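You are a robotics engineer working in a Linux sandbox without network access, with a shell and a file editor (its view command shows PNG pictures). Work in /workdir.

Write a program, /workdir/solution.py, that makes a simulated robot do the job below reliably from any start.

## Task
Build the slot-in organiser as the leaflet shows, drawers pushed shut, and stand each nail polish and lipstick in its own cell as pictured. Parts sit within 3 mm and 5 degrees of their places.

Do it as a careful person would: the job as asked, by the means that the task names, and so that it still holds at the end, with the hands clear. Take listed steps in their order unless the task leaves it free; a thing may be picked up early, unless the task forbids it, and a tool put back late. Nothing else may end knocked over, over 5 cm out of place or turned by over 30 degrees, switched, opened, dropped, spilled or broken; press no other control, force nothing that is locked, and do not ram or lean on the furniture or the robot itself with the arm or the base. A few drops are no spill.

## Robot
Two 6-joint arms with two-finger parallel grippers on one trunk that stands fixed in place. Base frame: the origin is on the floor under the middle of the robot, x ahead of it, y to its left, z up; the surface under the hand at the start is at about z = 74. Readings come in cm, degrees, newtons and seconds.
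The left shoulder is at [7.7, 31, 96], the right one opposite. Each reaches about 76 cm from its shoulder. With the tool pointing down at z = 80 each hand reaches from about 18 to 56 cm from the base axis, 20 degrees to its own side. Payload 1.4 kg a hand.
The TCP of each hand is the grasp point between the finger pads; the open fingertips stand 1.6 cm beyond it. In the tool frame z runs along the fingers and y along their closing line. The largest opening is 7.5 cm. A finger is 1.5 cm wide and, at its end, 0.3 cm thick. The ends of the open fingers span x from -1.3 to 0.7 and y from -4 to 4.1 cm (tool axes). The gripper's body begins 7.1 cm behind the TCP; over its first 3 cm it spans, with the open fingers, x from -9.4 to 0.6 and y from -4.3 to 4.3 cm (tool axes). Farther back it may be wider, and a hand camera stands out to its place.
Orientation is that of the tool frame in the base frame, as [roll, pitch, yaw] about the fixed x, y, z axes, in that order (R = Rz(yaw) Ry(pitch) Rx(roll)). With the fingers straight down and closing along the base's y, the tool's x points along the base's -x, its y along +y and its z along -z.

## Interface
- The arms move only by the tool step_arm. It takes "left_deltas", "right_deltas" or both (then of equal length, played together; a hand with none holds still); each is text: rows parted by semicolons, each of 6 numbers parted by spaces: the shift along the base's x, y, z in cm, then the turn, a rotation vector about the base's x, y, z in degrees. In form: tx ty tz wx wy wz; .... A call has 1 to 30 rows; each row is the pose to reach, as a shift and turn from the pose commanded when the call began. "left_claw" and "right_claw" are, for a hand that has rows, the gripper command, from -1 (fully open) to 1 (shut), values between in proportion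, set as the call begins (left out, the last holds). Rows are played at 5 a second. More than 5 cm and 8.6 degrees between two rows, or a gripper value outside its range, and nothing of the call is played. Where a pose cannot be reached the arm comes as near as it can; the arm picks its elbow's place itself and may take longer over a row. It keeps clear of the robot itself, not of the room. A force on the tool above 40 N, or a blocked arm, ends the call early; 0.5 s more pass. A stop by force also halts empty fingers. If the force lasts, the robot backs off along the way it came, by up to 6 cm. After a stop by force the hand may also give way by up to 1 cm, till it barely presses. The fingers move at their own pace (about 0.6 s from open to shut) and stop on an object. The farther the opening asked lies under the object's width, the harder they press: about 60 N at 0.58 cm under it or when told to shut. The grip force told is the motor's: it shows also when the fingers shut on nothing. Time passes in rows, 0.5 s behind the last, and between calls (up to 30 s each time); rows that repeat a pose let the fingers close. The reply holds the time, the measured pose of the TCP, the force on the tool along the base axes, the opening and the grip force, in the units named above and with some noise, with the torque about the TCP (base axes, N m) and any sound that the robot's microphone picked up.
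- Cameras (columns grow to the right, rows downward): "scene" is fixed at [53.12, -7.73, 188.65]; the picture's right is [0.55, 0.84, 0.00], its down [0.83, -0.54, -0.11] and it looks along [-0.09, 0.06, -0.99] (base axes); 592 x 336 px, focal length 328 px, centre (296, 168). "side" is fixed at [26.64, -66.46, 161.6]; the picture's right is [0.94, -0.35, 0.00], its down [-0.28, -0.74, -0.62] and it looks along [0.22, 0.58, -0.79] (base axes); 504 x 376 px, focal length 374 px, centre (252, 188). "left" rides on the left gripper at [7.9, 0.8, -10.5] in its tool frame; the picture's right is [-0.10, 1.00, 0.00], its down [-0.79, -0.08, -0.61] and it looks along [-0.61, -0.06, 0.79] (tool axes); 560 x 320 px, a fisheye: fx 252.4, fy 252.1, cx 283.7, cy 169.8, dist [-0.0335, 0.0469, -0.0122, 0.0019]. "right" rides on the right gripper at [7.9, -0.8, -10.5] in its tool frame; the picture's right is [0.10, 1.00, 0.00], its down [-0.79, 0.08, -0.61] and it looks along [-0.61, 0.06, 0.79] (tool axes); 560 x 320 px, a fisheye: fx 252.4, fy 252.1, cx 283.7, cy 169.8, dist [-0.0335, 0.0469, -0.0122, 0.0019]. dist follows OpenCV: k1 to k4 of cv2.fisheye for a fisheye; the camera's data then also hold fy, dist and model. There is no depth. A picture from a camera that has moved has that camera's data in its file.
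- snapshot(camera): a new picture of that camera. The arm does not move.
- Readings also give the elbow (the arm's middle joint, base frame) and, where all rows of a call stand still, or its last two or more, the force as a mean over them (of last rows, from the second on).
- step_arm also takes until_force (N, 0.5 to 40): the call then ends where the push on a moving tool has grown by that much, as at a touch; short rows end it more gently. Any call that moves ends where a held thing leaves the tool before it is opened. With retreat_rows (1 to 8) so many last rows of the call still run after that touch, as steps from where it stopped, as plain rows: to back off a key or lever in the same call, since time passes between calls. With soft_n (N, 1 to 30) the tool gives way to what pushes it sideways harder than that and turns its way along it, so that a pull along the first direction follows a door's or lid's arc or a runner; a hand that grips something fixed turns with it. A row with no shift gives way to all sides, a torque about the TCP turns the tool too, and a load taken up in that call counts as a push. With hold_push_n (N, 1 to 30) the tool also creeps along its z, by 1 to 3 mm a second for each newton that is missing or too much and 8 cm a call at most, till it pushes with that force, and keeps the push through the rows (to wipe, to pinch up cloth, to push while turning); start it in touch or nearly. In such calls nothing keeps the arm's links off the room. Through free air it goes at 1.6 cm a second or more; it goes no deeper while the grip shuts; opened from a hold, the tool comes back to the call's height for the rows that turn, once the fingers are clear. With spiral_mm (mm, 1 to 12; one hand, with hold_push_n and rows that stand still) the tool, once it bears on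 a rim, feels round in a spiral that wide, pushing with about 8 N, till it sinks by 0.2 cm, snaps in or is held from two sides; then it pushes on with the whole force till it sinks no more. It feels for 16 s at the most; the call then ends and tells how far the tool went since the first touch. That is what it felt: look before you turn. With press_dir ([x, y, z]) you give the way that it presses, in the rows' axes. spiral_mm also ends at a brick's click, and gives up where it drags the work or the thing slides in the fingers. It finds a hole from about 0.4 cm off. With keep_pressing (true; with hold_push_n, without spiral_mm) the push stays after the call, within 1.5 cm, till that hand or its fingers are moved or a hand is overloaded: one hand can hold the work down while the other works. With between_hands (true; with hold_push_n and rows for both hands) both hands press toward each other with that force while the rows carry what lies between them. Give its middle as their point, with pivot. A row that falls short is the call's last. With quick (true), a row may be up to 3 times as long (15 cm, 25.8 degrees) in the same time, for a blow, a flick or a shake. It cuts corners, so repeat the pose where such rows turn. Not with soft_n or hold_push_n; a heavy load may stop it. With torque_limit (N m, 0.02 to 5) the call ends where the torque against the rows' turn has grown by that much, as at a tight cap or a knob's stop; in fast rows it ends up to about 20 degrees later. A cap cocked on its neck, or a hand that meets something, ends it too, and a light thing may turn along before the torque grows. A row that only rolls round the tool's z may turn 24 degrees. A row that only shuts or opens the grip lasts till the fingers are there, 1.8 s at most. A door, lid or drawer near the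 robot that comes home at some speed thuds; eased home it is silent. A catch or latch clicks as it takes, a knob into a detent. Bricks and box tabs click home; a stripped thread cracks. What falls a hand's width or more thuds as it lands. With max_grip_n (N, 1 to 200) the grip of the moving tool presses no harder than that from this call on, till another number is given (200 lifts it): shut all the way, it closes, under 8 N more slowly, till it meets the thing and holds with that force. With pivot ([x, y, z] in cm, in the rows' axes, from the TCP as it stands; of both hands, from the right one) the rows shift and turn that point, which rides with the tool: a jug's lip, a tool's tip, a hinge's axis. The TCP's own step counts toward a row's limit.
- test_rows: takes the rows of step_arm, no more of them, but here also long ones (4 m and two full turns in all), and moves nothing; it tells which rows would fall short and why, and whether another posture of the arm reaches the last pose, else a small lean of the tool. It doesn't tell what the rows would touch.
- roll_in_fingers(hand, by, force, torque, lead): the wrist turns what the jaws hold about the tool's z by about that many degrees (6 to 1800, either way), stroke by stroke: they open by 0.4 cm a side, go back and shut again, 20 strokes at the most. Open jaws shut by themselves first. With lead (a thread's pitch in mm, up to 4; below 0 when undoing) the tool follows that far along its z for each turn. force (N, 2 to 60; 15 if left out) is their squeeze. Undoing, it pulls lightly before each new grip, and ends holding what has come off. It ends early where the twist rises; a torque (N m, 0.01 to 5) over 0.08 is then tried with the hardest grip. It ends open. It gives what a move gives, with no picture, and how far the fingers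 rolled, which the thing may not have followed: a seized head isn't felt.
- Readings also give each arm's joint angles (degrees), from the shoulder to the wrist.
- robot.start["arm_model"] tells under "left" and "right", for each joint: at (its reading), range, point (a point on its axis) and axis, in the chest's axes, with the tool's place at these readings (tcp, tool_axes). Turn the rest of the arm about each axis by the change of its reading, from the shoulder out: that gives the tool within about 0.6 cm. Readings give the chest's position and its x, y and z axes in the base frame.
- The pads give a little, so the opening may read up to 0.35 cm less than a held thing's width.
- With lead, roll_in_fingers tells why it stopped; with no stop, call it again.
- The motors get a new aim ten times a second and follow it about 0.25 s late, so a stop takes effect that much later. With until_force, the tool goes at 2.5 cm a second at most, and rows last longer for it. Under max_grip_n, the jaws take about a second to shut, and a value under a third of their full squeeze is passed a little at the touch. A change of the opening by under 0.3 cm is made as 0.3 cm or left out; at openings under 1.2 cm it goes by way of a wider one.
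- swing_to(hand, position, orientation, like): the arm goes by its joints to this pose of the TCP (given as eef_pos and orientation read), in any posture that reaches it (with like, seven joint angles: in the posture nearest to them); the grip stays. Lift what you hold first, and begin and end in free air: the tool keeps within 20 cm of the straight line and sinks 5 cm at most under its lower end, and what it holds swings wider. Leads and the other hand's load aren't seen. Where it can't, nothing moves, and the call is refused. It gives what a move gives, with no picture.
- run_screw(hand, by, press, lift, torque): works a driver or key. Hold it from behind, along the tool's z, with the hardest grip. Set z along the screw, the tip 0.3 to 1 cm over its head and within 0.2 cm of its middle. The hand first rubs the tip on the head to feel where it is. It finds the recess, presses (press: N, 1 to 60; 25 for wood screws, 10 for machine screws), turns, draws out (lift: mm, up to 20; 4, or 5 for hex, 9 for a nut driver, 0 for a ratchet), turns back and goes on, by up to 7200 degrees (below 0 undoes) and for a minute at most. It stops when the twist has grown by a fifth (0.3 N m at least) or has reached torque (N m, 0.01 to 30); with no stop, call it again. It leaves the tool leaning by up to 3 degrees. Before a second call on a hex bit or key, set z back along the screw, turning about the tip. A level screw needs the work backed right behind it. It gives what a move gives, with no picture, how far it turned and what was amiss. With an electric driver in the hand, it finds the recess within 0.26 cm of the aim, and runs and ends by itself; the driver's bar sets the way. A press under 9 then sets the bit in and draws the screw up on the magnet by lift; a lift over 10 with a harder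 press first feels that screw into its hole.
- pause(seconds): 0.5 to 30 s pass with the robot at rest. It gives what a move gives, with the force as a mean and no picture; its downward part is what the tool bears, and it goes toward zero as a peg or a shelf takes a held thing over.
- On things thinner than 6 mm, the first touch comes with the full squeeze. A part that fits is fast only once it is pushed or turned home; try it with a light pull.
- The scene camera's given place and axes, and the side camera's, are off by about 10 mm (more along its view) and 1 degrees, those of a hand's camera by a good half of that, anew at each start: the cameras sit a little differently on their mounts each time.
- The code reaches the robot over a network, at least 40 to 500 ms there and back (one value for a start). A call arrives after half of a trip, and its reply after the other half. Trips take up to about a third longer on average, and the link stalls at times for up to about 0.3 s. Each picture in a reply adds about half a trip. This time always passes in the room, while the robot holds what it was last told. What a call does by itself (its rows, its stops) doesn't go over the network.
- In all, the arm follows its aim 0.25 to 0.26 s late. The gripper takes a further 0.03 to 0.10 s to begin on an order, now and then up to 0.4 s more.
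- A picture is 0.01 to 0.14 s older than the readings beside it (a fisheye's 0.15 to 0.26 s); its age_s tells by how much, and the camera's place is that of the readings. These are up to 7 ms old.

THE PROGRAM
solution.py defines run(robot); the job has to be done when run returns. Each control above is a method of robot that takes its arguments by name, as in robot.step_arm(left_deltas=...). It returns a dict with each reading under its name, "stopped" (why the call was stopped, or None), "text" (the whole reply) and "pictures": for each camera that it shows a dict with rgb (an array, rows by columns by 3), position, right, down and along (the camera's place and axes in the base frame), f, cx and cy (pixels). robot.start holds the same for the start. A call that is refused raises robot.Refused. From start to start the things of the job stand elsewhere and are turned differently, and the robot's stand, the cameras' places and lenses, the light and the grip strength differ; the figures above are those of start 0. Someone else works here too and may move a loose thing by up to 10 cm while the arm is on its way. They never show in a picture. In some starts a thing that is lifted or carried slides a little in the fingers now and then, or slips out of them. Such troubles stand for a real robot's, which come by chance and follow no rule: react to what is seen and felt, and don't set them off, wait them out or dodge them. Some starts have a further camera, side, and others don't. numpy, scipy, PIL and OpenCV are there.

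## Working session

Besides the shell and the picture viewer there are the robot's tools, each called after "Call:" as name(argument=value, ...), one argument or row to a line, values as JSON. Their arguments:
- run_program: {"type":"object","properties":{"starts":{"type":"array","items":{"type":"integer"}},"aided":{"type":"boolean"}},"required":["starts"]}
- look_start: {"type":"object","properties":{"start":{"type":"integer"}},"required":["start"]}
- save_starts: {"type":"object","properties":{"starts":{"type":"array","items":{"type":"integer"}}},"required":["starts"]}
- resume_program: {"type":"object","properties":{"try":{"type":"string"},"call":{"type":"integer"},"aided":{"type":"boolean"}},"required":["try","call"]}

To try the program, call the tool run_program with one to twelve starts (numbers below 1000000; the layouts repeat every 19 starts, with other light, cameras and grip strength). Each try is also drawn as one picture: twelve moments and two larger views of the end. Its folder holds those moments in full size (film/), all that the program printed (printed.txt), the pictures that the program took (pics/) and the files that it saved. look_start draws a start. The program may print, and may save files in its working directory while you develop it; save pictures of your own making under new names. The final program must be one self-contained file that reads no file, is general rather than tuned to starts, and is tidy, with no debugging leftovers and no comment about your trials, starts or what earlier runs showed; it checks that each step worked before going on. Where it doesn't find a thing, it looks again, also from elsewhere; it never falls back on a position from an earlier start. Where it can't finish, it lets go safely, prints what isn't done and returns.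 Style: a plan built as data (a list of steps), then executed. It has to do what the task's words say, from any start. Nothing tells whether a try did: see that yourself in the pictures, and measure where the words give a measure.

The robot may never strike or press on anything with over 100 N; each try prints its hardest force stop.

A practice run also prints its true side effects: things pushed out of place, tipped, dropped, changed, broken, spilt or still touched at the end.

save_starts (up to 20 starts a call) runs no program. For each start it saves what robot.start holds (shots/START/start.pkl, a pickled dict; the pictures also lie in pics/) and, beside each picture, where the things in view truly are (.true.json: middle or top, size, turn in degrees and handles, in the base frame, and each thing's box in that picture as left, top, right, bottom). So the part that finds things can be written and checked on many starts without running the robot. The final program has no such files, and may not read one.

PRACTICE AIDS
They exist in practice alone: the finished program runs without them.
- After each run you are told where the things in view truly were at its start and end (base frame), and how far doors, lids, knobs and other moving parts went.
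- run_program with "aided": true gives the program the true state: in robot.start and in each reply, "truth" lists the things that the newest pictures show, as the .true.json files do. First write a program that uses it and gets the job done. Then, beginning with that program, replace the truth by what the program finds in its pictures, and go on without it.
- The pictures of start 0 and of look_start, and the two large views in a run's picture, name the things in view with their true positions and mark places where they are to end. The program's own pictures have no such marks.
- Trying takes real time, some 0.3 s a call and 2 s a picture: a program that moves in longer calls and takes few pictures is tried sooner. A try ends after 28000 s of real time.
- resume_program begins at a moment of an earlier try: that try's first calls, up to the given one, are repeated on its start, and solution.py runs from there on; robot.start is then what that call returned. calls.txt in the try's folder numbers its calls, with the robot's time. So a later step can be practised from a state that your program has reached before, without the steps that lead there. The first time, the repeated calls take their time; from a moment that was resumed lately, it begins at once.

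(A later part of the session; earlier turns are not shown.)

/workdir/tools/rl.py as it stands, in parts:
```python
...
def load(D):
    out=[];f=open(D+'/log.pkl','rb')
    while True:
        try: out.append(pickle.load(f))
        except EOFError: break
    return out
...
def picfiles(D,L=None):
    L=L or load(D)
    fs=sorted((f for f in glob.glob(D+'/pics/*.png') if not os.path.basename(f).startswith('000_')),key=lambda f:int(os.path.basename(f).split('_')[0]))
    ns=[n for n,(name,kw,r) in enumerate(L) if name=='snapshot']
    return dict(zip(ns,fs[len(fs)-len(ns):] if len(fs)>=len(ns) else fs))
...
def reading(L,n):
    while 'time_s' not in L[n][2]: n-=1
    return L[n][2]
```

```bash
cd /workdir; cat tools/explib.py tools/devlog.py tools/rl.py tools/core.py tools/mont.py tools/crop.py tools/tab.py; cat solution.py
```

```text
import numpy as np, cv2, time, pickle
from scipy.spatial.transform import Rotation as Ro
np.set_printoptions(precision=2,suppress=True,linewidth=170)
def Rz(a): return Ro.from_euler('z',a,degrees=True).as_matrix()
def Ry(a): return Ro.from_euler('y',a,degrees=True).as_matrix()
def Rx(a): return Ro.from_euler('x',a,degrees=True).as_matrix()
DOWN=np.diag([-1.,1,-1])
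LIM=np.array([[-148,173],[-88,118],[2,175],[-88,88],[2,178],[-118,118]],float)
def ik(h,p,R):
    s=1 if h=='right' else -1
    W=np.asarray(p,float)-16.63*R[:,2]-4.4*R[:,0]-np.array([6,-30*s,96])
    phi=np.degrees(np.arctan2(W[1],W[0]))
    th,be,ga=Ro.from_matrix(Rz(-phi)@R@DOWN).as_euler('YXZ',degrees=True)
    r=np.hypot(W[0],W[1])-2+7.4*np.sin(np.radians(th)); z=W[2]+7.4*np.cos(np.radians(th))
    a,b=26.4,np.hypot(24.5,6); D=np.hypot(r,z)
    if D>=a+b: return None
    q2=np.degrees(np.arctan2(r,z)-np.arccos((a*a+D*D-b*b)/(2*a*D)))
    bend=np.degrees(np.arccos((D*D-a*a-b*b)/(2*a*b)))
    q4=bend+np.degrees(np.arctan2(6,24.5))
    return np.array([s*phi,q2,q4,th-q2-q4+180,90-s*be,-s*ga])
def margin(h,p,R):
    q=ik(h,p,R)
    if q is None: return -99
    return min((q-LIM[:,0]).min(),(LIM[:,1]-q).min(),q[2]-30)
class Arm:
    def __init__(s,robot,h):
        s.r=robot; s.h=h
        s.last=robot.start
        s.p,s.R=s.read(robot.start)
    def read(s,r):
        return np.array(r[s.h+'_eef_pos'],float),Ro.from_euler('xyz',r[s.h+'_orientation'],degrees=True).as_matrix()
    def go(s,p,R=None,step=3.,ang=7.,hold=0,**kw):
        p=np.array(p,float); R=s.R if R is None else R
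        if margin(s.h,p,R)<0:
            print('UNREACH',p,ik(s.h,p,R)); return None
        d=p-s.p; w=Ro.from_matrix(R@s.R.T).as_rotvec(degrees=True)
        n=max(1,int(np.ceil(max(np.linalg.norm(d)/step,np.linalg.norm(w)/ang))))
        if n+hold>30:
            s.go(s.p+d/2,Ro.from_rotvec(w/2,degrees=True).as_matrix()@s.R,step,ang)
            return s.go(p,R,step,ang,hold,**kw)
        rows=[np.r_[d,w]*min(1,(i+1)/n) for i in range(n+hold)]
        if 'claw' in kw: kw[s.h+'_claw']=kw.pop('claw')
        r=s.r.step_arm(**{s.h+'_deltas':';'.join(' '.join('%.4f'%x for x in q) for q in rows)},**kw)
        s.p,s.R=p,R; s.last=r
        q,Q=s.read(r)
        print(s.h,'t',r['time_s'],'cmd',p.round(2),'err',(q-p).round(2),Ro.from_matrix(Q@R.T).as_rotvec(degrees=True).round(2),'F',r[s.h+'_wrist_force'],'w',r[s.h+'_grip_width'],r['stopped'])
        extra=[l for l in r['text'].split('\n') if not l.startswith(('time_s','left_','right_','chest','left joints','right joints'))]
        if extra: print('   ',extra)
        if np.linalg.norm(q-p)>2: s.p,s.R=q,Q
        return r
def lean(h,p,yaw,a):
    s=1 if h=='right' else -1
    phi=np.degrees(np.arctan2(p[1]+30*s,p[0]-6))
    return Rz(phi)@Ry(-a)@Rz(-phi)@Rz(yaw)@DOWN


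import pickle as _pickle, atexit as _atexit
class Logged:
    def __init__(self, robot):
        self._r = robot; self.start = robot.start; self.Refused = robot.Refused
        self._f = open('log.pkl', 'wb'); self.n = 0; self.last = robot.start
        self.put(('start', {}, robot.start))
    def put(self, x):
        _pickle.dump(x, self._f); self._f.flush()
    def __getattr__(self, name):
        f = getattr(self._r, name)
        def call(**kw):
            self.n += 1
            r = f(**kw)
            self.last = r
            q = dict(r)
            q['pictures'] = {c: {k: v for k, v in p.items() if k != 'rgb'} for c, p in r.get('pictures', {}).items()}
            self.put((name, kw, q))
            return r
        return call
import pickle,cv2,json,numpy as np
def load(D):
    out=[];f=open(D+'/log.pkl','rb')
    while True:
        try: out.append(pickle.load(f))
        except EOFError: break
    return out
def picdata(D,n,cam):
    d=json.load(open(f'{D}/pics/{n:03d}_{cam}.json')); d['rgb']=cv2.imread(f'{D}/pics/{n:03d}_{cam}.png')[:,:,::-1]
    return d
def plot(series,out,W=1500,h=170):
    ims=[]
    cols=[(200,0,0),(0,0,220),(0,150,0),(0,140,200),(150,0,150)]
    for name,ys in series:
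        im=np.full((h,W,3),255,np.uint8); lo=min(np.nanmin(y) for y in ys); hi=max(np.nanmax(y) for y in ys)+1e-9
        if lo<0<hi: cv2.line(im,(0,int(h-8-(0-lo)/(hi-lo)*(h-16))),(W,int(h-8-(0-lo)/(hi-lo)*(h-16))),(200,200,200))
        for y,c in zip(ys,cols):
            pts=np.c_[np.linspace(60,W-10,len(y)),h-8-(np.array(y)-lo)/(hi-lo)*(h-16)].astype(np.int32)
            cv2.polylines(im,[pts],False,c,1,cv2.LINE_AA)
            for p in pts: cv2.circle(im,tuple(int(x) for x in p),2,c,-1)
        cv2.putText(im,'%.2f'%hi,(2,14),0,.45,(0,0,0));cv2.putText(im,'%.2f'%lo,(2,h-4),0,.45,(0,0,0));cv2.putText(im,name,(2,h//2),0,.5,(0,0,0)); im[-1]=0
        ims.append(im)
    cv2.imwrite(out,np.vstack(ims))
import glob,os
def picfiles(D,L=None):
    L=L or load(D)
    fs=sorted((f for f in glob.glob(D+'/pics/*.png') if not os.path.basename(f).startswith('000_')),key=lambda f:int(os.path.basename(f).split('_')[0]))
    ns=[n for n,(name,kw,r) in enumerate(L) if name=='snapshot']
    return dict(zip(ns,fs[len(fs)-len(ns):] if len(fs)>=len(ns) else fs))
def getpic(D,L,n,files=None):
    files=files or picfiles(D,L)
    cam=L[n][1]['camera']; d=dict(L[n][2]['pictures'][cam]); d['rgb']=cv2.imread(files[n])[:,:,::-1]
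    return d
def reading(L,n):
    while 'time_s' not in L[n][2]: n-=1
    return L[n][2]
import sys,pickle,glob,time; sys.path.insert(0,'/workdir/tools')
for _f in sorted(glob.glob('/workdir/src/*.py')): exec(compile(open(_f).read(),_f,'exec'))
from rl import *
np.set_printoptions(precision=3,suppress=True,linewidth=170)
def toolT(r,h): return pose(r[h+'_eef_pos'],Rotation.from_euler('xyz',r[h+'_orientation'],degrees=True).as_matrix())
def overlay(fit,view,sc=3,rot180=True,crop=None):
    im=cv2.resize(np.clip(view.what.rgb,0,255).astype(np.uint8)[:,:,::-1],None,fx=sc,fy=sc,interpolation=cv2.INTER_CUBIC)
    pts=[]
    for e in fit.edges:
        if e.view is not view: continue
        d,s=e.nearest(0.8); px=view.what.project(apply(inv(view.T)@e.body.T,e.p)); pts.append(px)
        for q,dd,ss in zip(px,d,s):
            ok=abs(dd)<1 and ss>.2
            cv2.circle(im,tuple(np.rint(((q+.5)*sc-.5)*16).astype(int).tolist()),20 if sc<4 else 28,(0,200,0) if ok else (0,0,255),-1,cv2.LINE_AA,4)
    if crop and pts:
        P=np.vstack(pts); lo=np.maximum(P.min(0)-crop,0)*sc; hi=(P.max(0)+crop)*sc
        im=im[int(lo[1]):int(hi[1]),int(lo[0]):int(hi[0])]
    return im[::-1,::-1].copy() if rot180 else im
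def sheet(ims,cols,out='v/a.png'):
    H=max(i.shape[0] for i in ims);W=max(i.shape[1] for i in ims)
    ims=[np.pad(i,((0,H-i.shape[0]),(0,W-i.shape[1]),(0,0))) for i in ims]
    while len(ims)%cols: ims.append(ims[0]*0)
    cv2.imwrite(out,np.vstack([np.hstack(ims[i:i+cols]) for i in range(0,len(ims),cols)]))
import sys,cv2,numpy as np
# usage: mont.py out scale cols rot files...
out,sc,cols,rot=sys.argv[1],float(sys.argv[2]),int(sys.argv[3]),int(sys.argv[4])
ims=[]
for f in sys.argv[5:]:
    im=cv2.imread(f)
    if im is None: continue
    if rot: im=im[::-1,::-1].copy()
    im=cv2.resize(im,None,fx=sc,fy=sc,interpolation=cv2.INTER_CUBIC if sc>1 else cv2.INTER_AREA)
    cv2.putText(im,f.split('/')[-1][:-4],(5,18),0,0.55,(0,255,255),2)
    ims.append(im)
H=max(i.shape[0] for i in ims);W=max(i.shape[1] for i in ims)
ims=[np.pad(i,((0,H-i.shape[0]),(0,W-i.shape[1]),(0,0))) for i in ims]
while len(ims)%cols: ims.append(ims[0]*0)
cv2.imwrite(out,np.vstack([np.hstack(ims[i:i+cols]) for i in range(0,len(ims),cols)]))
import sys,cv2,numpy as np
# crop.py out file x0 y0 x1 y1 scale   (coords in the raw picture), draws ticks
out,f=sys.argv[1:3]; x0,y0,x1,y1=map(int,sys.argv[3:7]); sc=int(sys.argv[7])
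im=cv2.imread(f)[y0:y1,x0:x1]
im=cv2.resize(im,None,fx=sc,fy=sc,interpolation=cv2.INTER_CUBIC)
for x in range((x0+19)//20*20,x1,20):
    u=int((x-x0+.5)*sc); cv2.line(im,(u,0),(u,8),(0,255,255),1); cv2.putText(im,str(x),(u-12,20),0,.4,(0,255,255),1)
for y in range((y0+19)//20*20,y1,20):
    u=int((y-y0+.5)*sc); cv2.line(im,(0,u),(8,u),(0,255,255),1); cv2.putText(im,str(y),(10,u+4),0,.4,(0,255,255),1)
cv2.imwrite(out,im)
import json,glob,pickle,sys
import numpy as np
def things(s):
    out={}
    for f in glob.glob(f'shots/{s}/pics/*.true.json'):
        for t in json.load(open(f))['things']:
            out[(t['name'],tuple(t['centre']))]=t
    return list(out.values())
if __name__=='__main__':
  for s in range(19):
    T=things(s)
    def g(n): return ' '.join('(%.1f,%.1f,%.1f|%d)'%(*t['centre'],t['yaw']) for t in T if n in t['name'])
    print(s,'base',g('base'),'back',g('back'),'deck',g('deck'),'drawer',g('drawer'))
  names=set()
  for s in range(19):
    T=things(s)
    for t in T: names.add((t['name'],tuple(t['size']),tuple(k for k in t if k not in ('name','centre','size','yaw','tilt','foot_top_z','box'))))
    print(s,' '.join('%s(%.0f,%.0f,%.1f)'%(t['name'][:3],*t['centre']) for t in T if 'polish' in t['name'] or 'lipst' in t['name']))
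  for n in sorted(names): print(n)
  for s in range(19):
    d=pickle.load(open(f'shots/{s}/start.pkl','rb'))
    p=d['pictures']['scene']
    print(s,d['left_eef_pos'],d['right_eef_pos'],d['chest position'],p['position'],p['f'],p['rgb'].shape,d['pictures']['left']['f'],d['pictures']['left']['rgb'].shape,d['pictures']['right']['f'])
import numpy as np, cv2, time, pickle
from scipy.spatial.transform import Rotation as Ro
np.set_printoptions(precision=2,suppress=True,linewidth=170)
def Rz(a): return Ro.from_euler('z',a,degrees=True).as_matrix()
def Ry(a): return Ro.from_euler('y',a,degrees=True).as_matrix()
def Rx(a): return Ro.from_euler('x',a,degrees=True).as_matrix()
DOWN=np.diag([-1.,1,-1])
LIM=np.array([[-148,173],[-88,118],[2,175],[-88,88],[2,178],[-118,118]],float)
def ik(h,p,R):
    s=1 if h=='right' else -1
    W=np.asarray(p,float)-16.63*R[:,2]-4.4*R[:,0]-np.array([6,-30*s,96])
    phi=np.degrees(np.arctan2(W[1],W[0]))
    th,be,ga=Ro.from_matrix(Rz(-phi)@R@DOWN).as_euler('YXZ',degrees=True)
    r=np.hypot(W[0],W[1])-2+7.4*np.sin(np.radians(th)); z=W[2]+7.4*np.cos(np.radians(th))
    a,b=26.4,np.hypot(24.5,6); D=np.hypot(r,z)
    if D>=a+b: return None
    q2=np.degrees(np.arctan2(r,z)-np.arccos((a*a+D*D-b*b)/(2*a*D)))
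    bend=np.degrees(np.arccos((D*D-a*a-b*b)/(2*a*b)))
    q4=bend+np.degrees(np.arctan2(6,24.5))
    return np.array([s*phi,q2,q4,th-q2-q4+180,90-s*be,-s*ga])
def margin(h,p,R):
    q=ik(h,p,R)
    if q is None: return -99
    return min((q-LIM[:,0]).min(),(LIM[:,1]-q).min(),q[2]-30)
class Arm:
    def __init__(s,robot,h):
        s.r=robot; s.h=h
        s.last=robot.start
        s.p,s.R=s.read(robot.start)
    def read(s,r):
        return np.array(r[s.h+'_eef_pos'],float),Ro.from_euler('xyz',r[s.h+'_orientation'],degrees=True).as_matrix()
    def go(s,p,R=None,step=3.,ang=7.,hold=0,**kw):
        p=np.array(p,float); R=s.R if R is None else R
        if margin(s.h,p,R)<0:
            print('UNREACH',p,ik(s.h,p,R)); return None
        d=p-s.p; w=Ro.from_matrix(R@s.R.T).as_rotvec(degrees=True)
        n=max(1,int(np.ceil(max(np.linalg.norm(d)/step,np.linalg.norm(w)/ang))))
        if n+hold>30:
            s.go(s.p+d/2,Ro.from_rotvec(w/2,degrees=True).as_matrix()@s.R,step,ang)
            return s.go(p,R,step,ang,hold,**kw)
        rows=[np.r_[d,w]*min(1,(i+1)/n) for i in range(n+hold)]
        if 'claw' in kw: kw[s.h+'_claw']=kw.pop('claw')
        r=s.r.step_arm(**{s.h+'_deltas':';'.join(' '.join('%.4f'%x for x in q) for q in rows)},**kw)
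        s.p,s.R=p,R; s.last=r
        q,Q=s.read(r)
        print(s.h,'t',r['time_s'],'cmd',p.round(2),'err',(q-p).round(2),Ro.from_matrix(Q@R.T).as_rotvec(degrees=True).round(2),'F',r[s.h+'_wrist_force'],'w',r[s.h+'_grip_width'],r['stopped'])
        extra=[l for l in r['text'].split('\n') if not l.startswith(('time_s','left_','right_','chest','left joints','right joints'))]
        if extra: print('   ',extra)
        if np.linalg.norm(q-p)>2: s.p,s.R=q,Q
        return r
def lean(h,p,yaw,a):
    s=1 if h=='right' else -1
    phi=np.degrees(np.arctan2(p[1]+30*s,p[0]-6))
    return Rz(phi)@Ry(-a)@Rz(-phi)@Rz(yaw)@DOWN


import pickle as _pickle, atexit as _atexit
class Logged:
    def __init__(self, robot):
        self._r = robot; self.start = robot.start; self.Refused = robot.Refused
        self._f = open('log.pkl', 'wb'); self.n = 0; self.last = robot.start
        self.put(('start', {}, robot.start))
    def put(self, x):
        _pickle.dump(x, self._f); self._f.flush()
    def __getattr__(self, name):
        f = getattr(self._r, name)
        def call(**kw):
            self.n += 1
            r = f(**kw)
            self.last = r
            q = dict(r)
            q['pictures'] = {c: {k: v for k, v in p.items() if k != 'rgb'} for c, p in r.get('pictures', {}).items()}
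            self.put((name, kw, q))
            return r
        return call
def run(robot):
    robot=Logged(robot)
    R=Arm(robot,'right')
    R.go([42,-8,90],lean('right',[48,-8,90],60,10))
    p=np.array([48.5,-5.,81]); R.go(p,lean('right',p,100,8))
    def rows(rs): 
        robot.step_arm(right_deltas=';'.join(' '.join('%.4f'%x for x in q) for q in rs))
    def see(): robot.snapshot(camera='right')
    for i in range(5): see(); robot.pause(seconds=0.5)
    for i in range(2): see(); robot.pause(seconds=4)
    for i in range(3): see(); rows([np.zeros(6)]*3)
    for ax,st in ((0,.05),(1,.05),(2,.12)):
        for sg in (1,-1):
            for i in range(10):
                d=np.zeros(6); d[ax]=sg*st; rows([d]); robot.pause(seconds=0.5); see()
    rng=np.random.default_rng(1)
    for k in range(12):
        d=np.r_[rng.normal(size=3)*.3,rng.normal(size=3)*.5]
        rs=[]
        for i in range(12):
            a=(1-i/12)*(1 if (i//2)%2 else -1)
            rs.append(d+a*np.array([.35,.35,.7,.8,.8,.8])*(1 if k<6 else .5))
        rows(rs+[d]); robot.pause(seconds=0.5); see()
```

View /workdir/start0/pics/000_side.png

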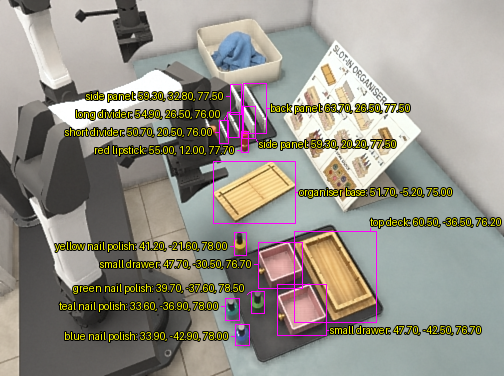

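View /workdir/start0/pics/000_scene.png

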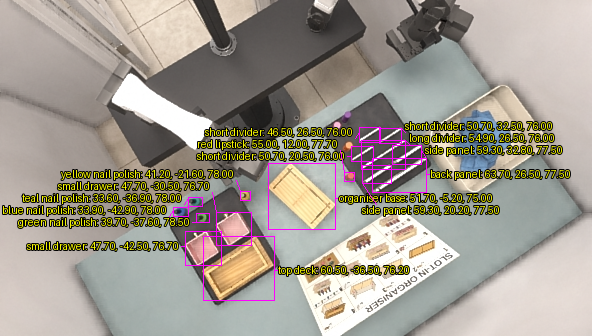

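```bash
cd /workdir; python3 tools/tab.py; ls runs/004_start0 runs/004_start0/pics | head -100; cat shots/0/pics/*scene.true.json | head -c 5000
```

```text
0 base (51.7,-5.2,75.0|14) back (63.7,26.5,77.5|-90) deck (60.5,-36.5,76.2|-90) drawer (47.7,-30.5,76.7|-90) (47.7,-42.5,76.7|-90)
1 base (45.2,-2.8,75.0|-19) back (58.7,21.5,77.5|-90) deck (54.5,-42.6,76.2|-92) drawer (41.2,-38.2,76.7|90) (41.5,-48.1,76.7|-92)
2 base (58.3,-0.3,75.0|-169) back (68.7,29.4,77.5|-92) deck (67.7,-29.3,76.2|-90) drawer (54.9,-23.3,76.7|-90) (54.9,-35.3,76.7|-90)
3 base (50.3,-9.8,75.0|-174) back (58.7,21.5,77.5|-90) deck (55.7,-43.9,76.2|-94) drawer (43.4,-37.1,76.7|-94) (42.6,-49.1,76.7|-94)
4 base (61.0,-3.2,75.0|-118) back (68.7,26.5,77.5|-90) deck (67.6,-36.1,76.2|-90) drawer (42.3,-15.7,76.2|-175) (54.8,-42.1,76.7|-90)
5 base (52.6,-8.7,75.0|80) back (63.7,26.5,77.5|-90) deck (61.6,-39.7,76.2|-93) drawer (49.2,-33.0,76.7|-93) (49.2,-44.5,76.7|8)
6 base (59.4,-4.1,75.0|103) back (68.7,26.5,77.5|-90) deck (64.5,-40.9,76.2|-99) drawer (43.4,-11.6,76.2|-46) (50.9,-44.7,76.7|-99)
7 base (51.5,-13.1,75.0|-31) back (68.6,15.6,77.5|-91) deck (66.6,-48.9,76.2|-92) drawer (54.0,-42.5,76.7|-92) (53.6,-54.5,76.7|-92)
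8 base (43.1,-15.1,75.0|147) back (59.8,20.1,77.5|-92) deck (55.5,-41.5,76.2|-90) drawer (42.7,-35.5,76.7|-90) (42.7,-47.5,76.7|-90)
9 base (54.6,-2.6,75.0|-101) back (63.7,31.5,77.5|-90) deck (61.6,-33.1,76.2|-89) drawer (37.9,-1.5,76.2|-121) (48.9,-39.3,76.7|-89)
10 base (50.3,-4.4,75.0|-7) back (68.7,31.5,77.5|-90) deck (66.4,-34.3,76.2|-92) drawer (53.7,-28.0,76.7|-92) (53.4,-40.0,76.7|-92)
11 base (51.5,-20.0,75.0|-94) back (58.7,11.5,77.5|-90) deck (56.1,-51.2,76.2|-101) drawer (33.1,-23.2,76.2|30) (42.4,-55.1,76.7|87)
12 base (59.9,2.2,75.0|-108) back (71.2,30.9,77.5|-91) deck (65.5,-31.5,76.2|-88) drawer (42.4,-8.6,76.2|-95) (52.8,-37.9,76.7|-88)
13 base (49.7,-21.5,75.0|-28) back (68.7,16.5,77.5|-90) deck (67.4,-49.6,76.2|-95) drawer (55.2,-42.5,76.7|-95) (54.1,-54.5,76.7|-95)
14 base (55.4,-10.1,75.0|-65) back (63.7,21.5,77.5|-90) deck (62.0,-44.0,76.2|-88) drawer (48.9,-38.5,76.7|-88) (49.9,-52.8,76.7|7)
15 base (53.4,-21.4,75.0|-74) back (58.7,11.5,77.5|-90) deck (55.8,-51.2,76.2|-89) drawer (33.3,-27.6,76.2|57) (43.1,-57.3,76.7|-89)
16 base (53.5,-10.2,75.0|-134) back (63.7,21.5,77.5|-90) deck (60.5,-41.5,76.2|-90) drawer (47.7,-35.5,76.7|-90) (47.7,-47.5,76.7|-90)
17 base (54.4,-6.6,75.0|-157) back (63.7,31.5,77.5|-90) deck (63.0,-31.7,76.2|-86) drawer (49.8,-26.5,76.7|-86) (50.6,-38.5,76.7|-86)
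18 base (58.8,-7.8,75.0|84) back (70.5,24.6,77.5|-92) deck (66.6,-39.4,76.2|-96) drawer (54.5,-32.1,76.7|-96) (53.2,-44.1,76.7|-96)
0 tea(34,-37,78.0) yel(41,-22,78.0) blu(34,-43,78.0) gre(40,-38,78.5) red(55,12,77.7)
1 tea(33,-45,78.5) yel(33,-22,78.0) blu(33,-50,78.5) gre(33,-39,78.5) red(38,33,78.2)
2 tea(46,-32,78.5) yel(46,-21,78.5) blu(41,-42,78.0) gre(41,-28,78.0) red(54,44,77.7)
3 tea(29,-27,78.0) yel(35,-34,78.5) blu(32,-47,78.5) gre(35,-40,78.5) red(64,29,77.7)
4 tea(59,-51,78.0) yel(46,-27,78.5) blu(39,-29,78.0) gre(52,-34,78.5) red(49,30,78.2)
5 tea(36,-29,78.0) yel(41,-30,78.5) blu(40,-49,78.5) gre(40,-36,78.5) red(38,32,78.2)
6 tea(48,-37,78.5) yel(54,-33,78.5) blu(42,-44,78.5) gre(43,-36,78.5) red(53,19,78.2)
7 tea(45,-54,78.5) yel(42,-30,78.0) blu(40,-45,78.0) gre(45,-45,78.5) red(52,26,78.2)
8 tea(33,-56,78.0) yel(33,-31,78.5) blu(34,-50,78.5) gre(29,-37,78.0) red(36,24,78.2)
9 tea(35,-32,78.0) yel(48,-28,78.5) blu(40,-39,78.5) gre(40,-30,78.5) red(38,32,78.2)
10 tea(45,-37,78.5) yel(45,-25,78.5) blu(45,-42,78.5) gre(45,-31,78.5) red(44,28,78.2)
11 tea(42,-66,78.0) yel(37,-39,78.5) blu(41,-46,78.5) gre(35,-46,78.5) red(35,23,78.2)
12 tea(50,-30,78.5) yel(44,-23,78.5) blu(44,-41,78.5) gre(55,-30,78.5) red(55,40,78.2)
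13 tea(46,-51,78.5) yel(48,-37,78.5) blu(42,-40,78.0) gre(46,-45,78.5) red(45,19,78.2)
14 tea(41,-48,78.5) yel(38,-23,78.0) blu(34,-55,78.0) gre(35,-44,78.0) red(55,7,77.7)
15 tea(39,-50,78.5) yel(36,-41,78.5) blu(41,-66,78.0) gre(34,-48,78.5) red(41,19,78.2)
16 tea(39,-44,78.5) yel(38,-22,78.0) blu(40,-56,78.0) gre(39,-39,78.5) red(34,36,77.7)
17 tea(34,-46,78.0) yel(38,-7,78.0) blu(42,-42,78.5) gre(41,-30,78.5) red(45,43,78.2)
18 tea(45,-40,78.5) yel(44,-20,78.0) blu(44,-46,78.5) gre(46,-34,78.5) red(39,25,77.7)
('back panel', (20.2, 0.6, 6.0), ())
('blue nail polish', (3.1, 3.0, 8.0), ())
('green nail polish', (3.1, 3.0, 8.0), ())
('long divider', (17.7, 0.4, 3.0), ())
('organiser base', (21.4, 11.6, 2.0), ())
('red lipstick', (2.2, 2.2, 7.4), ())
('short divider', (8.3, 0.4, 3.0), ())
('side panel', (9.8, 0.6, 6.0), ())
('small drawer', (8.2, 9.8, 4.4), ())
('teal nail polish', (3.1, 3.0, 8.0), ())
('top deck', (21.4, 11.6, 3.4), ())
('yellow nail polish', (3.1, 3.0, 8.0), ())
0 [27.07, 45.58, 95.95] [29.89, -14.82, 99.26] [-0.01, 0.0, 96.0] [ 53.12  -7.73 188.65] 327.9 (336, 592, 3) 252.4 (320, 560, 3) 252.4
1 [26.54, 45.85, 96.01] [25.76, -46.75, 98.95] [-0.0, 0.01, 95.98] [  7.48  -5.86 183.65] 461.6 (336, 592, 3) 252.4 (320, 560, 3) 252.4
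2 [24.36, 48.99, 95.91] [27.94, -44.09, 98.01] [-0.01, -0.0, 96.0] [ 22.95  -6.53 185.5 ] 338.2 (336, 592, 3) 252.4 (320, 560, 3) 252.4
3 [28.86, 42.29, 99.23] [32.05, -23.03, 96.05] [0.0, -0.0, 96.01] [ 40.32 -32.54 222.89] 394.6 (336, 592, 3) 252.4 (320, 560, 3) 252.4
4 [26.24, 46.11, 100.19] [30.82, -12.09, 96.02] [0.0, -0.0, 96.0] [ 13.91 -30.65 218.53] 461.6 (336, 592, 3) 252.4 (320, 560, 3) 252.4
5 [26.64, 45.34, 98.5] [35.06, -18.22, 95.98] [-0.01, -0.0, 96.0] [ 17.98 -33.21 218.67] 459.5 (336, 592, 3) 252.4 (320, 560, 3) 252.4
6 [26.73, 46.08, 98.35] [34.78, -18.69, 96.0] [-0.01, 0.0, 96.01] [ 21.29 -23.1  185.78] 440.8 (336, 592, 3) 252.4 (320, 560, 3) 252.4
7 [28.76, 42.28, 100.31] [28.22, -56.99, 96.02] [-0.0, -0.0, 96.0] [ 13.95 -12.82 187.17] 395.0 (336, 592, 3) 252.4 (320, 560, 3) 252.4
8 [29.28, 41.5, 95.86] [28.64, -17.08, 101.07] [0.0, 0.02, 96.0] [  2.72  -1.72 147.75] 248.8 (336, 592, 3) 252.4 (320, 560, 3) 252.4
9 [23.81, 49.01, 100.03] [31.56, -10.86, 95.9] [0.01, -0.02, 96.01] [ 27.87  -5.03 187.94] 416.1 (336, 592, 3) 252.4 (320, 560, 3) 252.4
10 [26.33, 46.28, 98.62] [26.06, -46.46, 95.88] [-0.02, 0.01, 95.98] [ 25.45  -3.09 185.88] 349.4 (336, 592, 3) 252.4 (320, 560, 3) 252.4
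11 [30.03, 39.61, 95.59] [35.26, -35.98, 95.89] [0.0, 0.01, 95.99] [ 14.25 -32.52 187.12] 407.6 (336, 592, 3) 252.4 (320, 560, 3) 252.4
12 [24.73, 48.34, 95.83] [27.35, -44.32, 100.48] [-0.0, -0.0, 96.0] [ 30.28 -18.67 183.89] 340.8 (336, 592, 3) 252.4 (320, 560, 3) 252.4
13 [29.93, 39.5, 95.96] [20.41, -51.89, 96.01] [0.01, 0.0, 95.99] [ 22.25   7.83 189.3 ] 294.5 (336, 592, 3) 252.4 (320, 560, 3) 252.4
14 [28.51, 43.19, 95.81] [32.86, -21.91, 98.88] [-0.02, -0.01, 96.01] [ 11.05 -15.1  221.3 ] 461.6 (336, 592, 3) 252.4 (320, 560, 3) 252.4
15 [30.47, 38.64, 95.75] [29.84, -25.77, 95.96] [-0.01, 0.0, 96.01] [  4.36 -11.04 221.18] 461.6 (336, 592, 3) 252.4 (320, 560, 3) 252.4
16 [27.65, 43.87, 95.77] [30.16, -14.41, 96.01] [-0.03, -0.01, 96.01] [ 64.31 -10.48 189.46] 408.7 (336, 592, 3) 252.4 (320, 560, 3) 252.4
17 [25.66, 47.28, 102.19] [26.73, -45.45, 95.77] [-0.01, -0.01, 95.99] [ 24.77  -3.07 185.44] 347.1 (336, 592, 3) 252.4 (320, 560, 3) 252.4
18 [26.3, 46.02, 101.7] [26.05, -46.53, 95.81] [-0.0, -0.02, 95.99] [ 28.86 -10.49 189.11] 375.0 (336, 592, 3) 252.4 (320, 560, 3) 252.4
runs/004_start0:
base0.pkl
base0.png
base1.pkl
base1.png
base2.pkl
base2.png
base3.pkl
base3.png
calls.txt
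deck0.pkl
deck0.png
deck1.pkl
deck1.png
deck2.pkl
deck2.png
draw0.pkl
draw0.png
draw1.pkl
draw1.png
film
film.png
leaf0.pkl
leaf0.png
leaf1.pkl
leaf1.png
leaf2.pkl
leaf2.png
leaf3.pkl
leaf3.png
leaf4.pkl
leaf4.png
leaf5.pkl
leaf5.png
leaf6.pkl
leaf6.png
leaf7.pkl
leaf7.png
leaf8.pkl
leaf8.png
pics
printed.txt
rack0.pkl
rack0.png
rack1.pkl
rack1.png
rack2.pkl
rack2.png
rack3.pkl
rack3.png
rack4.pkl
rack4.png
rack5.pkl
rack5.png
rack6.pkl
rack6.png
rack7.pkl
rack7.png
solution.py

runs/004_start0/pics:
000_left.json
000_left.png
000_right.json
000_right.png
000_scene.json
000_scene.png
000_side.json
000_side.png
003_right.json
003_right.png
006_right.json
006_right.png
008_right.json
008_right.png
010_right.json
010_right.png
013_right.json
013_right.png
015_right.json
015_right.png
019_right.json
019_right.png
021_right.json
021_right.png
024_right.json
024_right.png
026_right.json
026_right.png
031_right.json
031_right.png
034_right.json
034_right.png
036_right.json
036_right.png
038_right.json
038_right.png
041_right.json
041_right.png
046_left.json
{"time_s": 0.0, "things": [{"name": "organiser base", "centre": [51.7, -5.2, 75.0], "size": [21.4, 11.6, 2.0], "yaw": 14.0, "tilt": 0, "foot_top_z": [74.0, 76.0], "box": [268, 163, 335, 229]}, {"name": "back panel", "centre": [63.7, 26.5, 77.5], "size": [20.2, 0.6, 6.0], "yaw": -90.0, "tilt": 0, "foot_top_z": [74.5, 80.5], "box": [372, 158, 426, 192]}, {"name": "side panel", "centre": [59.3, 32.8, 77.5], "size": [9.8, 0.6, 6.0], "yaw": -90.0, "tilt": 0, "foot_top_z": [74.5, 80.5], "box": [392, 145, 421, 164]}, {"name": "side panel", "centre": [59.3, 20.2, 77.5], "size": [9.8, 0.6, 6.0], "yaw": -90.0, "tilt": 0, "foot_top_z": [74.5, 80.5], "box": [362, 165, 391, 183]}, {"name": "small drawer", "centre": [47.7, -30.5, 76.7], "size":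 [8.2, 9.8, 4.4], "yaw": -90.0, "tilt": 0, "foot_top_z": [74.5, 78.9], "box": [216, 212, 251, 245]}, {"name": "small drawer", "centre": [47.7, -42.5, 76.7], "size": [8.2, 9.8, 4.4], "yaw": -90.0, "tilt": 0, "foot_top_z": [74.5, 78.9], "box": [185, 231, 221, 265]}, {"name": "top deck", "centre": [60.5, -36.5, 76.2], "size": [21.4, 11.6, 3.4], "yaw": -90.0, "tilt": 0, "foot_top_z": [74.5, 77.9], "box": [203, 236, 274, 300]}, {"name": "long divider", "centre": [54.9, 26.5, 76.0], "size": [17.7, 0.4, 3.0], "yaw": -90.0, "tilt": 0, "foot_top_z": [74.5, 77.5], "box": [361, 140, 405, 169]}, {"name": "short divider", "centre": [50.7, 32.5, 76.0], "size": [8.3, 0.4, 3.0], "yaw": -90.0, "tilt": 0, "foot_top_z": [74.5, 77.5], "box": [379, 128, 401, 143]}, {"name": "short divider", "centre": [50.7, 20.5, 76.0], "size": [8.3, 0.4, 3.0], "yaw": -90.0, "tilt": 0, "foot_top_z": [74.5, 77.5], "box": [351, 146, 373, 161]}, {"name": "short divider", "centre": [46.5, 26.5, 76.0], "size": [8.3, 0.4, 3.0], "yaw": -90.0, "tilt": 0, "foot_top_z": [74.5, 77.5], "box": [359, 127, 380, 142]}, {"name": "teal nail polish", "centre": [33.6, -36.9, 78.0], "size": [3.1, 3.0, 8.0], "yaw": 130.0, "tilt": 0, "foot_top_z": [74.0, 82.0], "box": [188, 197, 202, 206]}, {"name": "yellow nail polish", "centre": [41.2, -21.6, 78.0], "size": [3.1, 3.0, 8.0], "yaw": -24.0, "tilt": 0, "foot_top_z": [74.0, 82.0], "box": [240, 191, 250, 200]}, {"name": "blue nail polish", "centre": [33.9, -42.9, 78.0], "size": [3.1, 3.0, 8.0], "yaw": -93.0, "tilt": 0, "foot_top_z": [74.0, 82.0], "box": [173, 207, 188, 216]}, {"name": "green nail polish", "centre": [39.7, -37.6, 78.5], "size": [3.1, 3.0, 8.0], "yaw": -81.0, "tilt": 0, "foot_top_z": [74.5, 82.5], "box": [196, 213, 209, 222]}, {"name": "red lipstick", "centre": [55.0, 12.0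, 77.7], "size": [2.2, 2.2, 7.4], "yaw": 39.0, "tilt": 0, "foot_top_z": [74.0, 81.4], "box": [344, 172, 354, 181]}]}
```

```bash
cd /workdir; D=runs/004_start0; python3 tools/mont.py v/a.png 1.5 2 1 $D/leaf0.png $D/leaf2.png $D/leaf4.png $D/leaf6.png $D/leaf7.png $D/leaf8.png;  python3 tools/mont.py v/b.png 1.5 2 1 $D/base1.png $D/deck1.png $D/draw0.png $D/draw1.png $D/rack1.png $D/rack4.png
```

```text
(no output)
```

View /workdir/v/a.png

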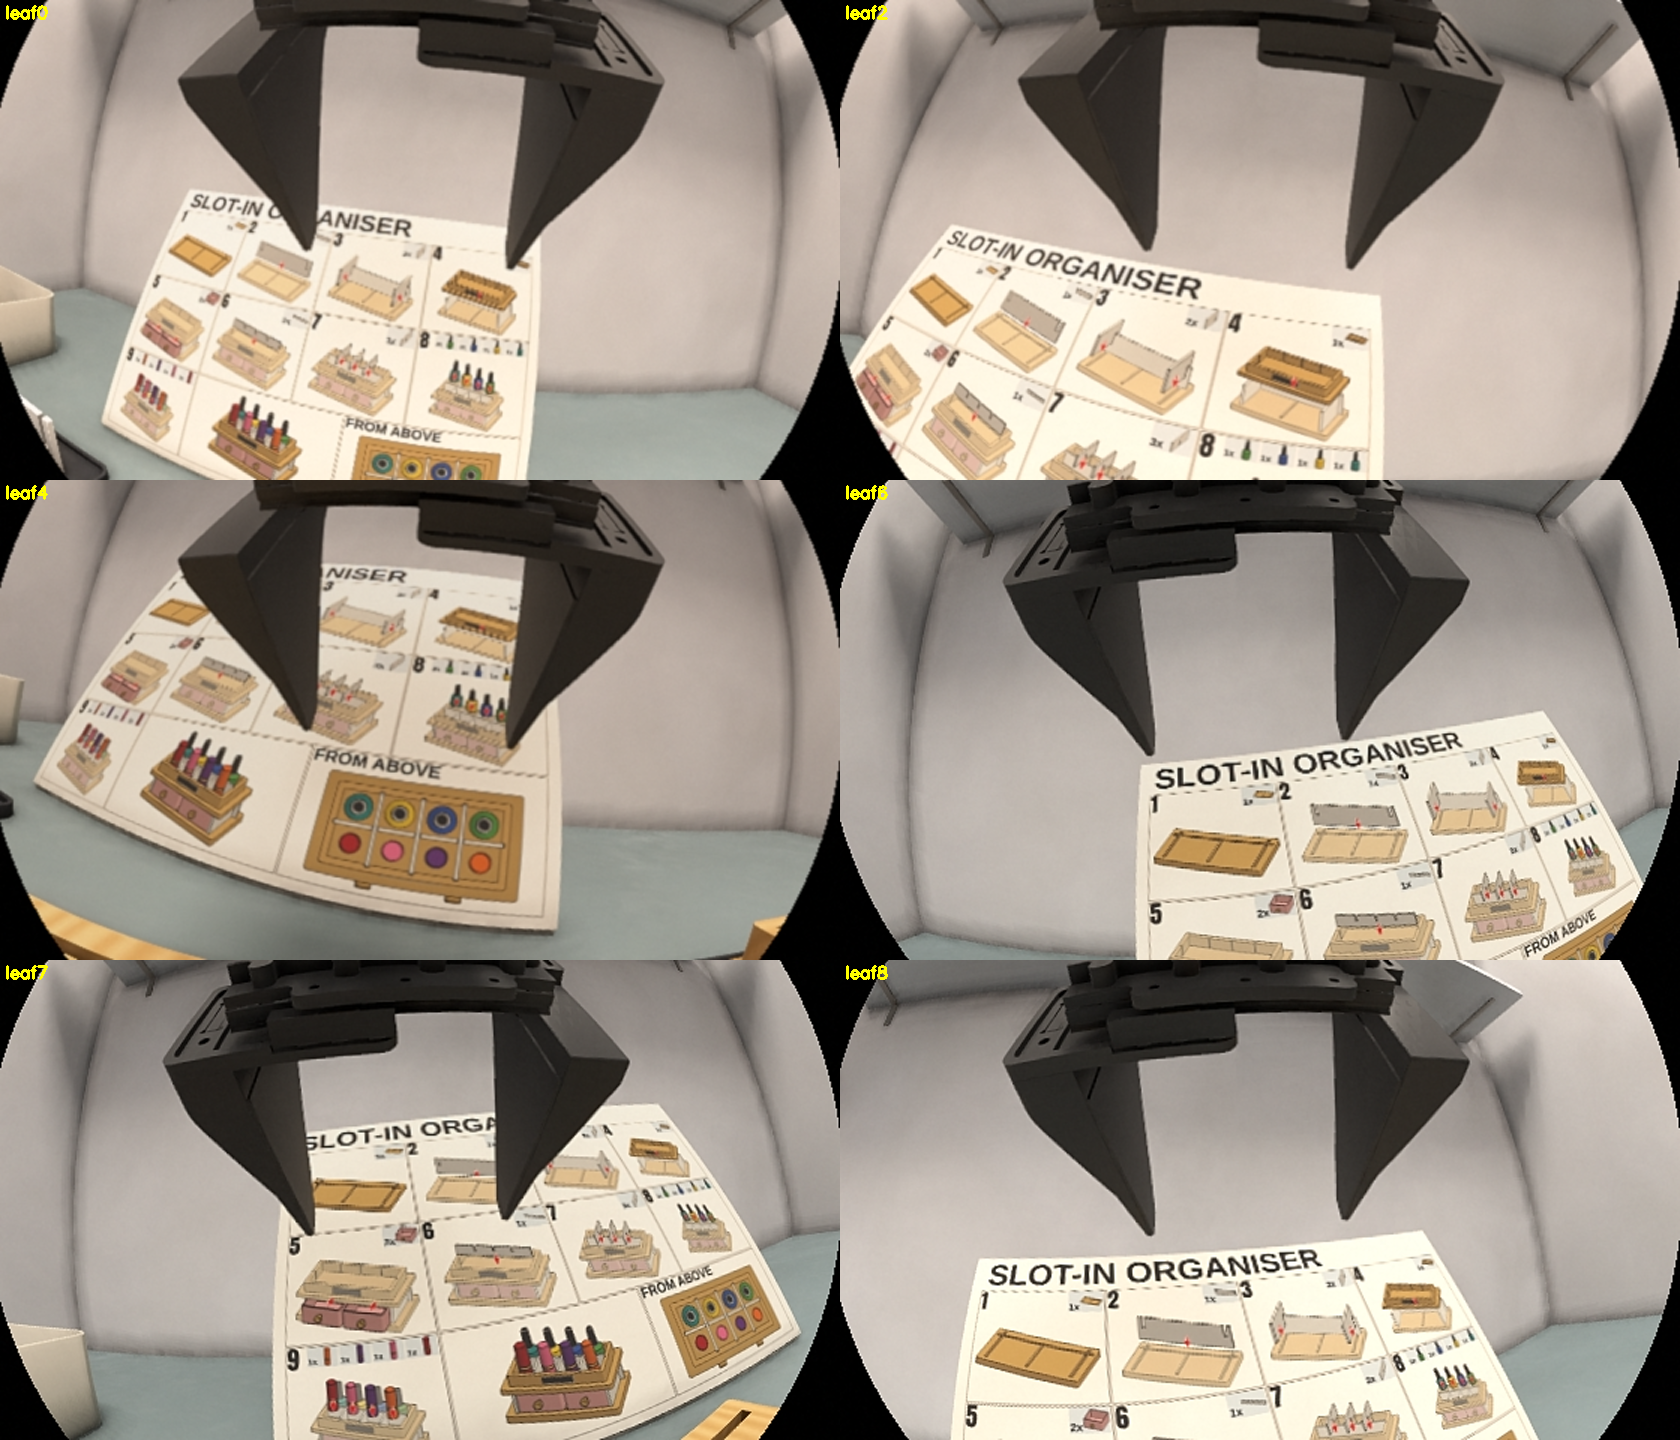

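View /workdir/v/b.png

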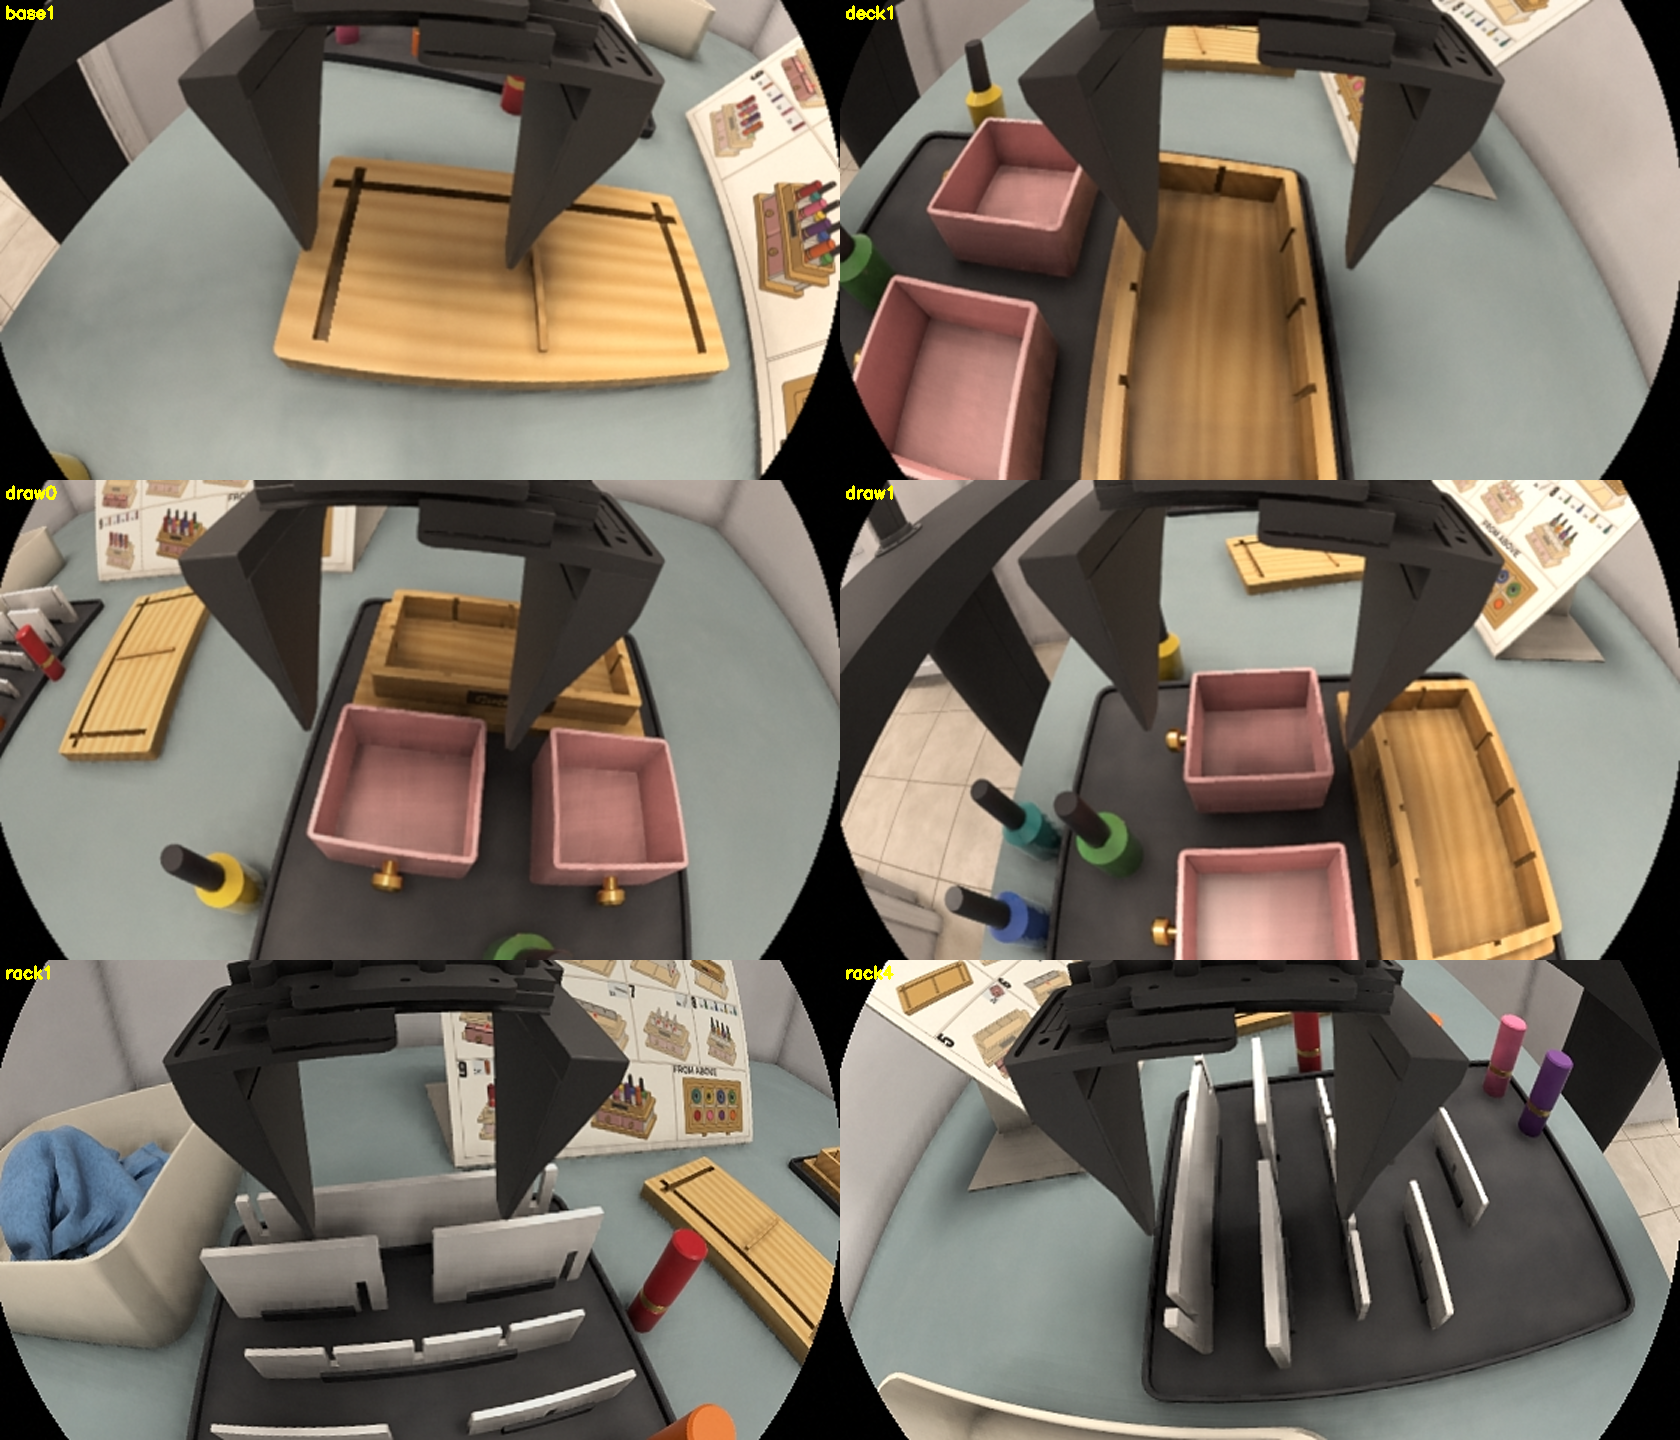

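```bash
cd /workdir; cat tools/t2.py tools/g3.py; python3 - <<'E'
import sys; sys.path.insert(0,'tools')
from rl import *
D='runs/005_start0'; L=load(D); F=picfiles(D,L)
for n in sorted(F)[:16]:
    r=reading(L,n); c=L[n][1]['camera']; print(n,F[n],c,r[c+'_grip_width'] if c in('left','right') else '')
E
python3 tools/mont.py v/a.png 1.6 2 1 $(ls runs/005_start0/pics/0[0-3]*_right.png | sed -n '2p;4p;5p') $(ls runs/005_start0/pics/0[0-3]*_left.png | sed -n '2p;4p;5p')
```

```text
from core import *
import explib
D='runs/005_start0'; L=load(D); F=picfiles(D,L)
M0={'right':pose((7.922,-.784,-10.56),rot((-30.556,-27.709,81.082))),'left':pose((7.914,.766,-10.535),rot((-28.428,-31.378,91.752)))}
A=[];B=[];W=[]
for n in F:
    h=L[n][1]['camera']
    if n<32 or n>190 or h!='right': continue
    pic=Picture(getpic(D,L,n,F)); pic.rgb/= np.array([1.06,1,.95],np.float32)
    read=pic.T@inv(M0[h])
    hand=Node(read); mount=shift(0,-.22,.25)@M0[h] if h=='right' else M0[h]
    view=Body(pic,hand,mount); base=Body(BASE,Node(flat(51.7,-5.2,74,14)))
    fit=Fit(); fit.tie(hand,None,read,[.6,.6,.6,3,3,3]); fit.see(view,[base],[Body(Gripper(7.5,.2 if h=='right' else .6),hand)])
    fit.sweep(30).sweep(12).refine()
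    A.append(explib.ik(h,read[:3,3],read[:3,:3])); B.append(explib.ik(h,hand.T[:3,3],hand.T[:3,:3]))
A=np.array(A);B=np.array(B); print((B-A).mean(0),(B-A).std(0))
plot([(f'q{j}',[A[:,j]-A[:,j].mean(),(B-A)[:,j]-(B-A)[:,j].mean()]) for j in range(6)],'v/a.png',W=1100,h=150)
import cv2,numpy as np,glob,sys,pickle,json
sys.path.insert(0,'tools')
for f in ('10_geom','20_cam'): exec(open(f'/workdir/src/{f}.py').read())
np.set_printoptions(precision=2,suppress=True,linewidth=170)
for f in sorted(glob.glob('runs/004_start0/pics/*right.png'))[::2]:
    im=cv2.imread(f)[:,:,::-1].astype(float); c=im[235:250,155:175].mean((0,1)); print(f[-13:],c,c/c[1],im.mean((0,1)))
for s in range(19):
    d=pickle.load(open(f'shots/{s}/start.pkl','rb')); o=[]
    for h in ('left','right'):
        im=d['pictures'][h]['rgb'].astype(float); c=np.median(im[305:318,240:330].reshape(-1,3),0); o+=[c/c[1],c[1]]
    pic=Picture(d['pictures']['scene']); T=json.load(open(f'shots/{s}/pics/000_scene.true.json'))['things']
    b=[t for t in T if t['name']=='back panel'][0]['centre']
    P=np.array([[b[0]+x,b[1]-y,74] for x in (4,5,6) for y in range(15,40,2)])
    c=np.median(pic.colours(pic.project(apply(inv(pic.T),P))),0)
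    print(s,*o,'scene table',c,c/c[1])
4 runs/005_start0/pics/005_left.png left 7.49
6 runs/005_start0/pics/007_right.png right 7.49
8 runs/005_start0/pics/009_left.png left 5.59
10 runs/005_start0/pics/012_right.png right 5.59
12 runs/005_start0/pics/014_left.png left 3.8
14 runs/005_start0/pics/016_right.png right 3.8
16 runs/005_start0/pics/019_left.png left 1.9
18 runs/005_start0/pics/021_right.png right 1.9
20 runs/005_start0/pics/023_left.png left 0.61
22 runs/005_start0/pics/026_right.png right 0.61
24 runs/005_start0/pics/028_left.png left 0.0
26 runs/005_start0/pics/030_right.png right 0.0
28 runs/005_start0/pics/033_left.png left 7.49
30 runs/005_start0/pics/035_right.png right 7.49
33 runs/005_start0/pics/039_right.png right 7.49
36 runs/005_start0/pics/042_right.png right 7.49
```

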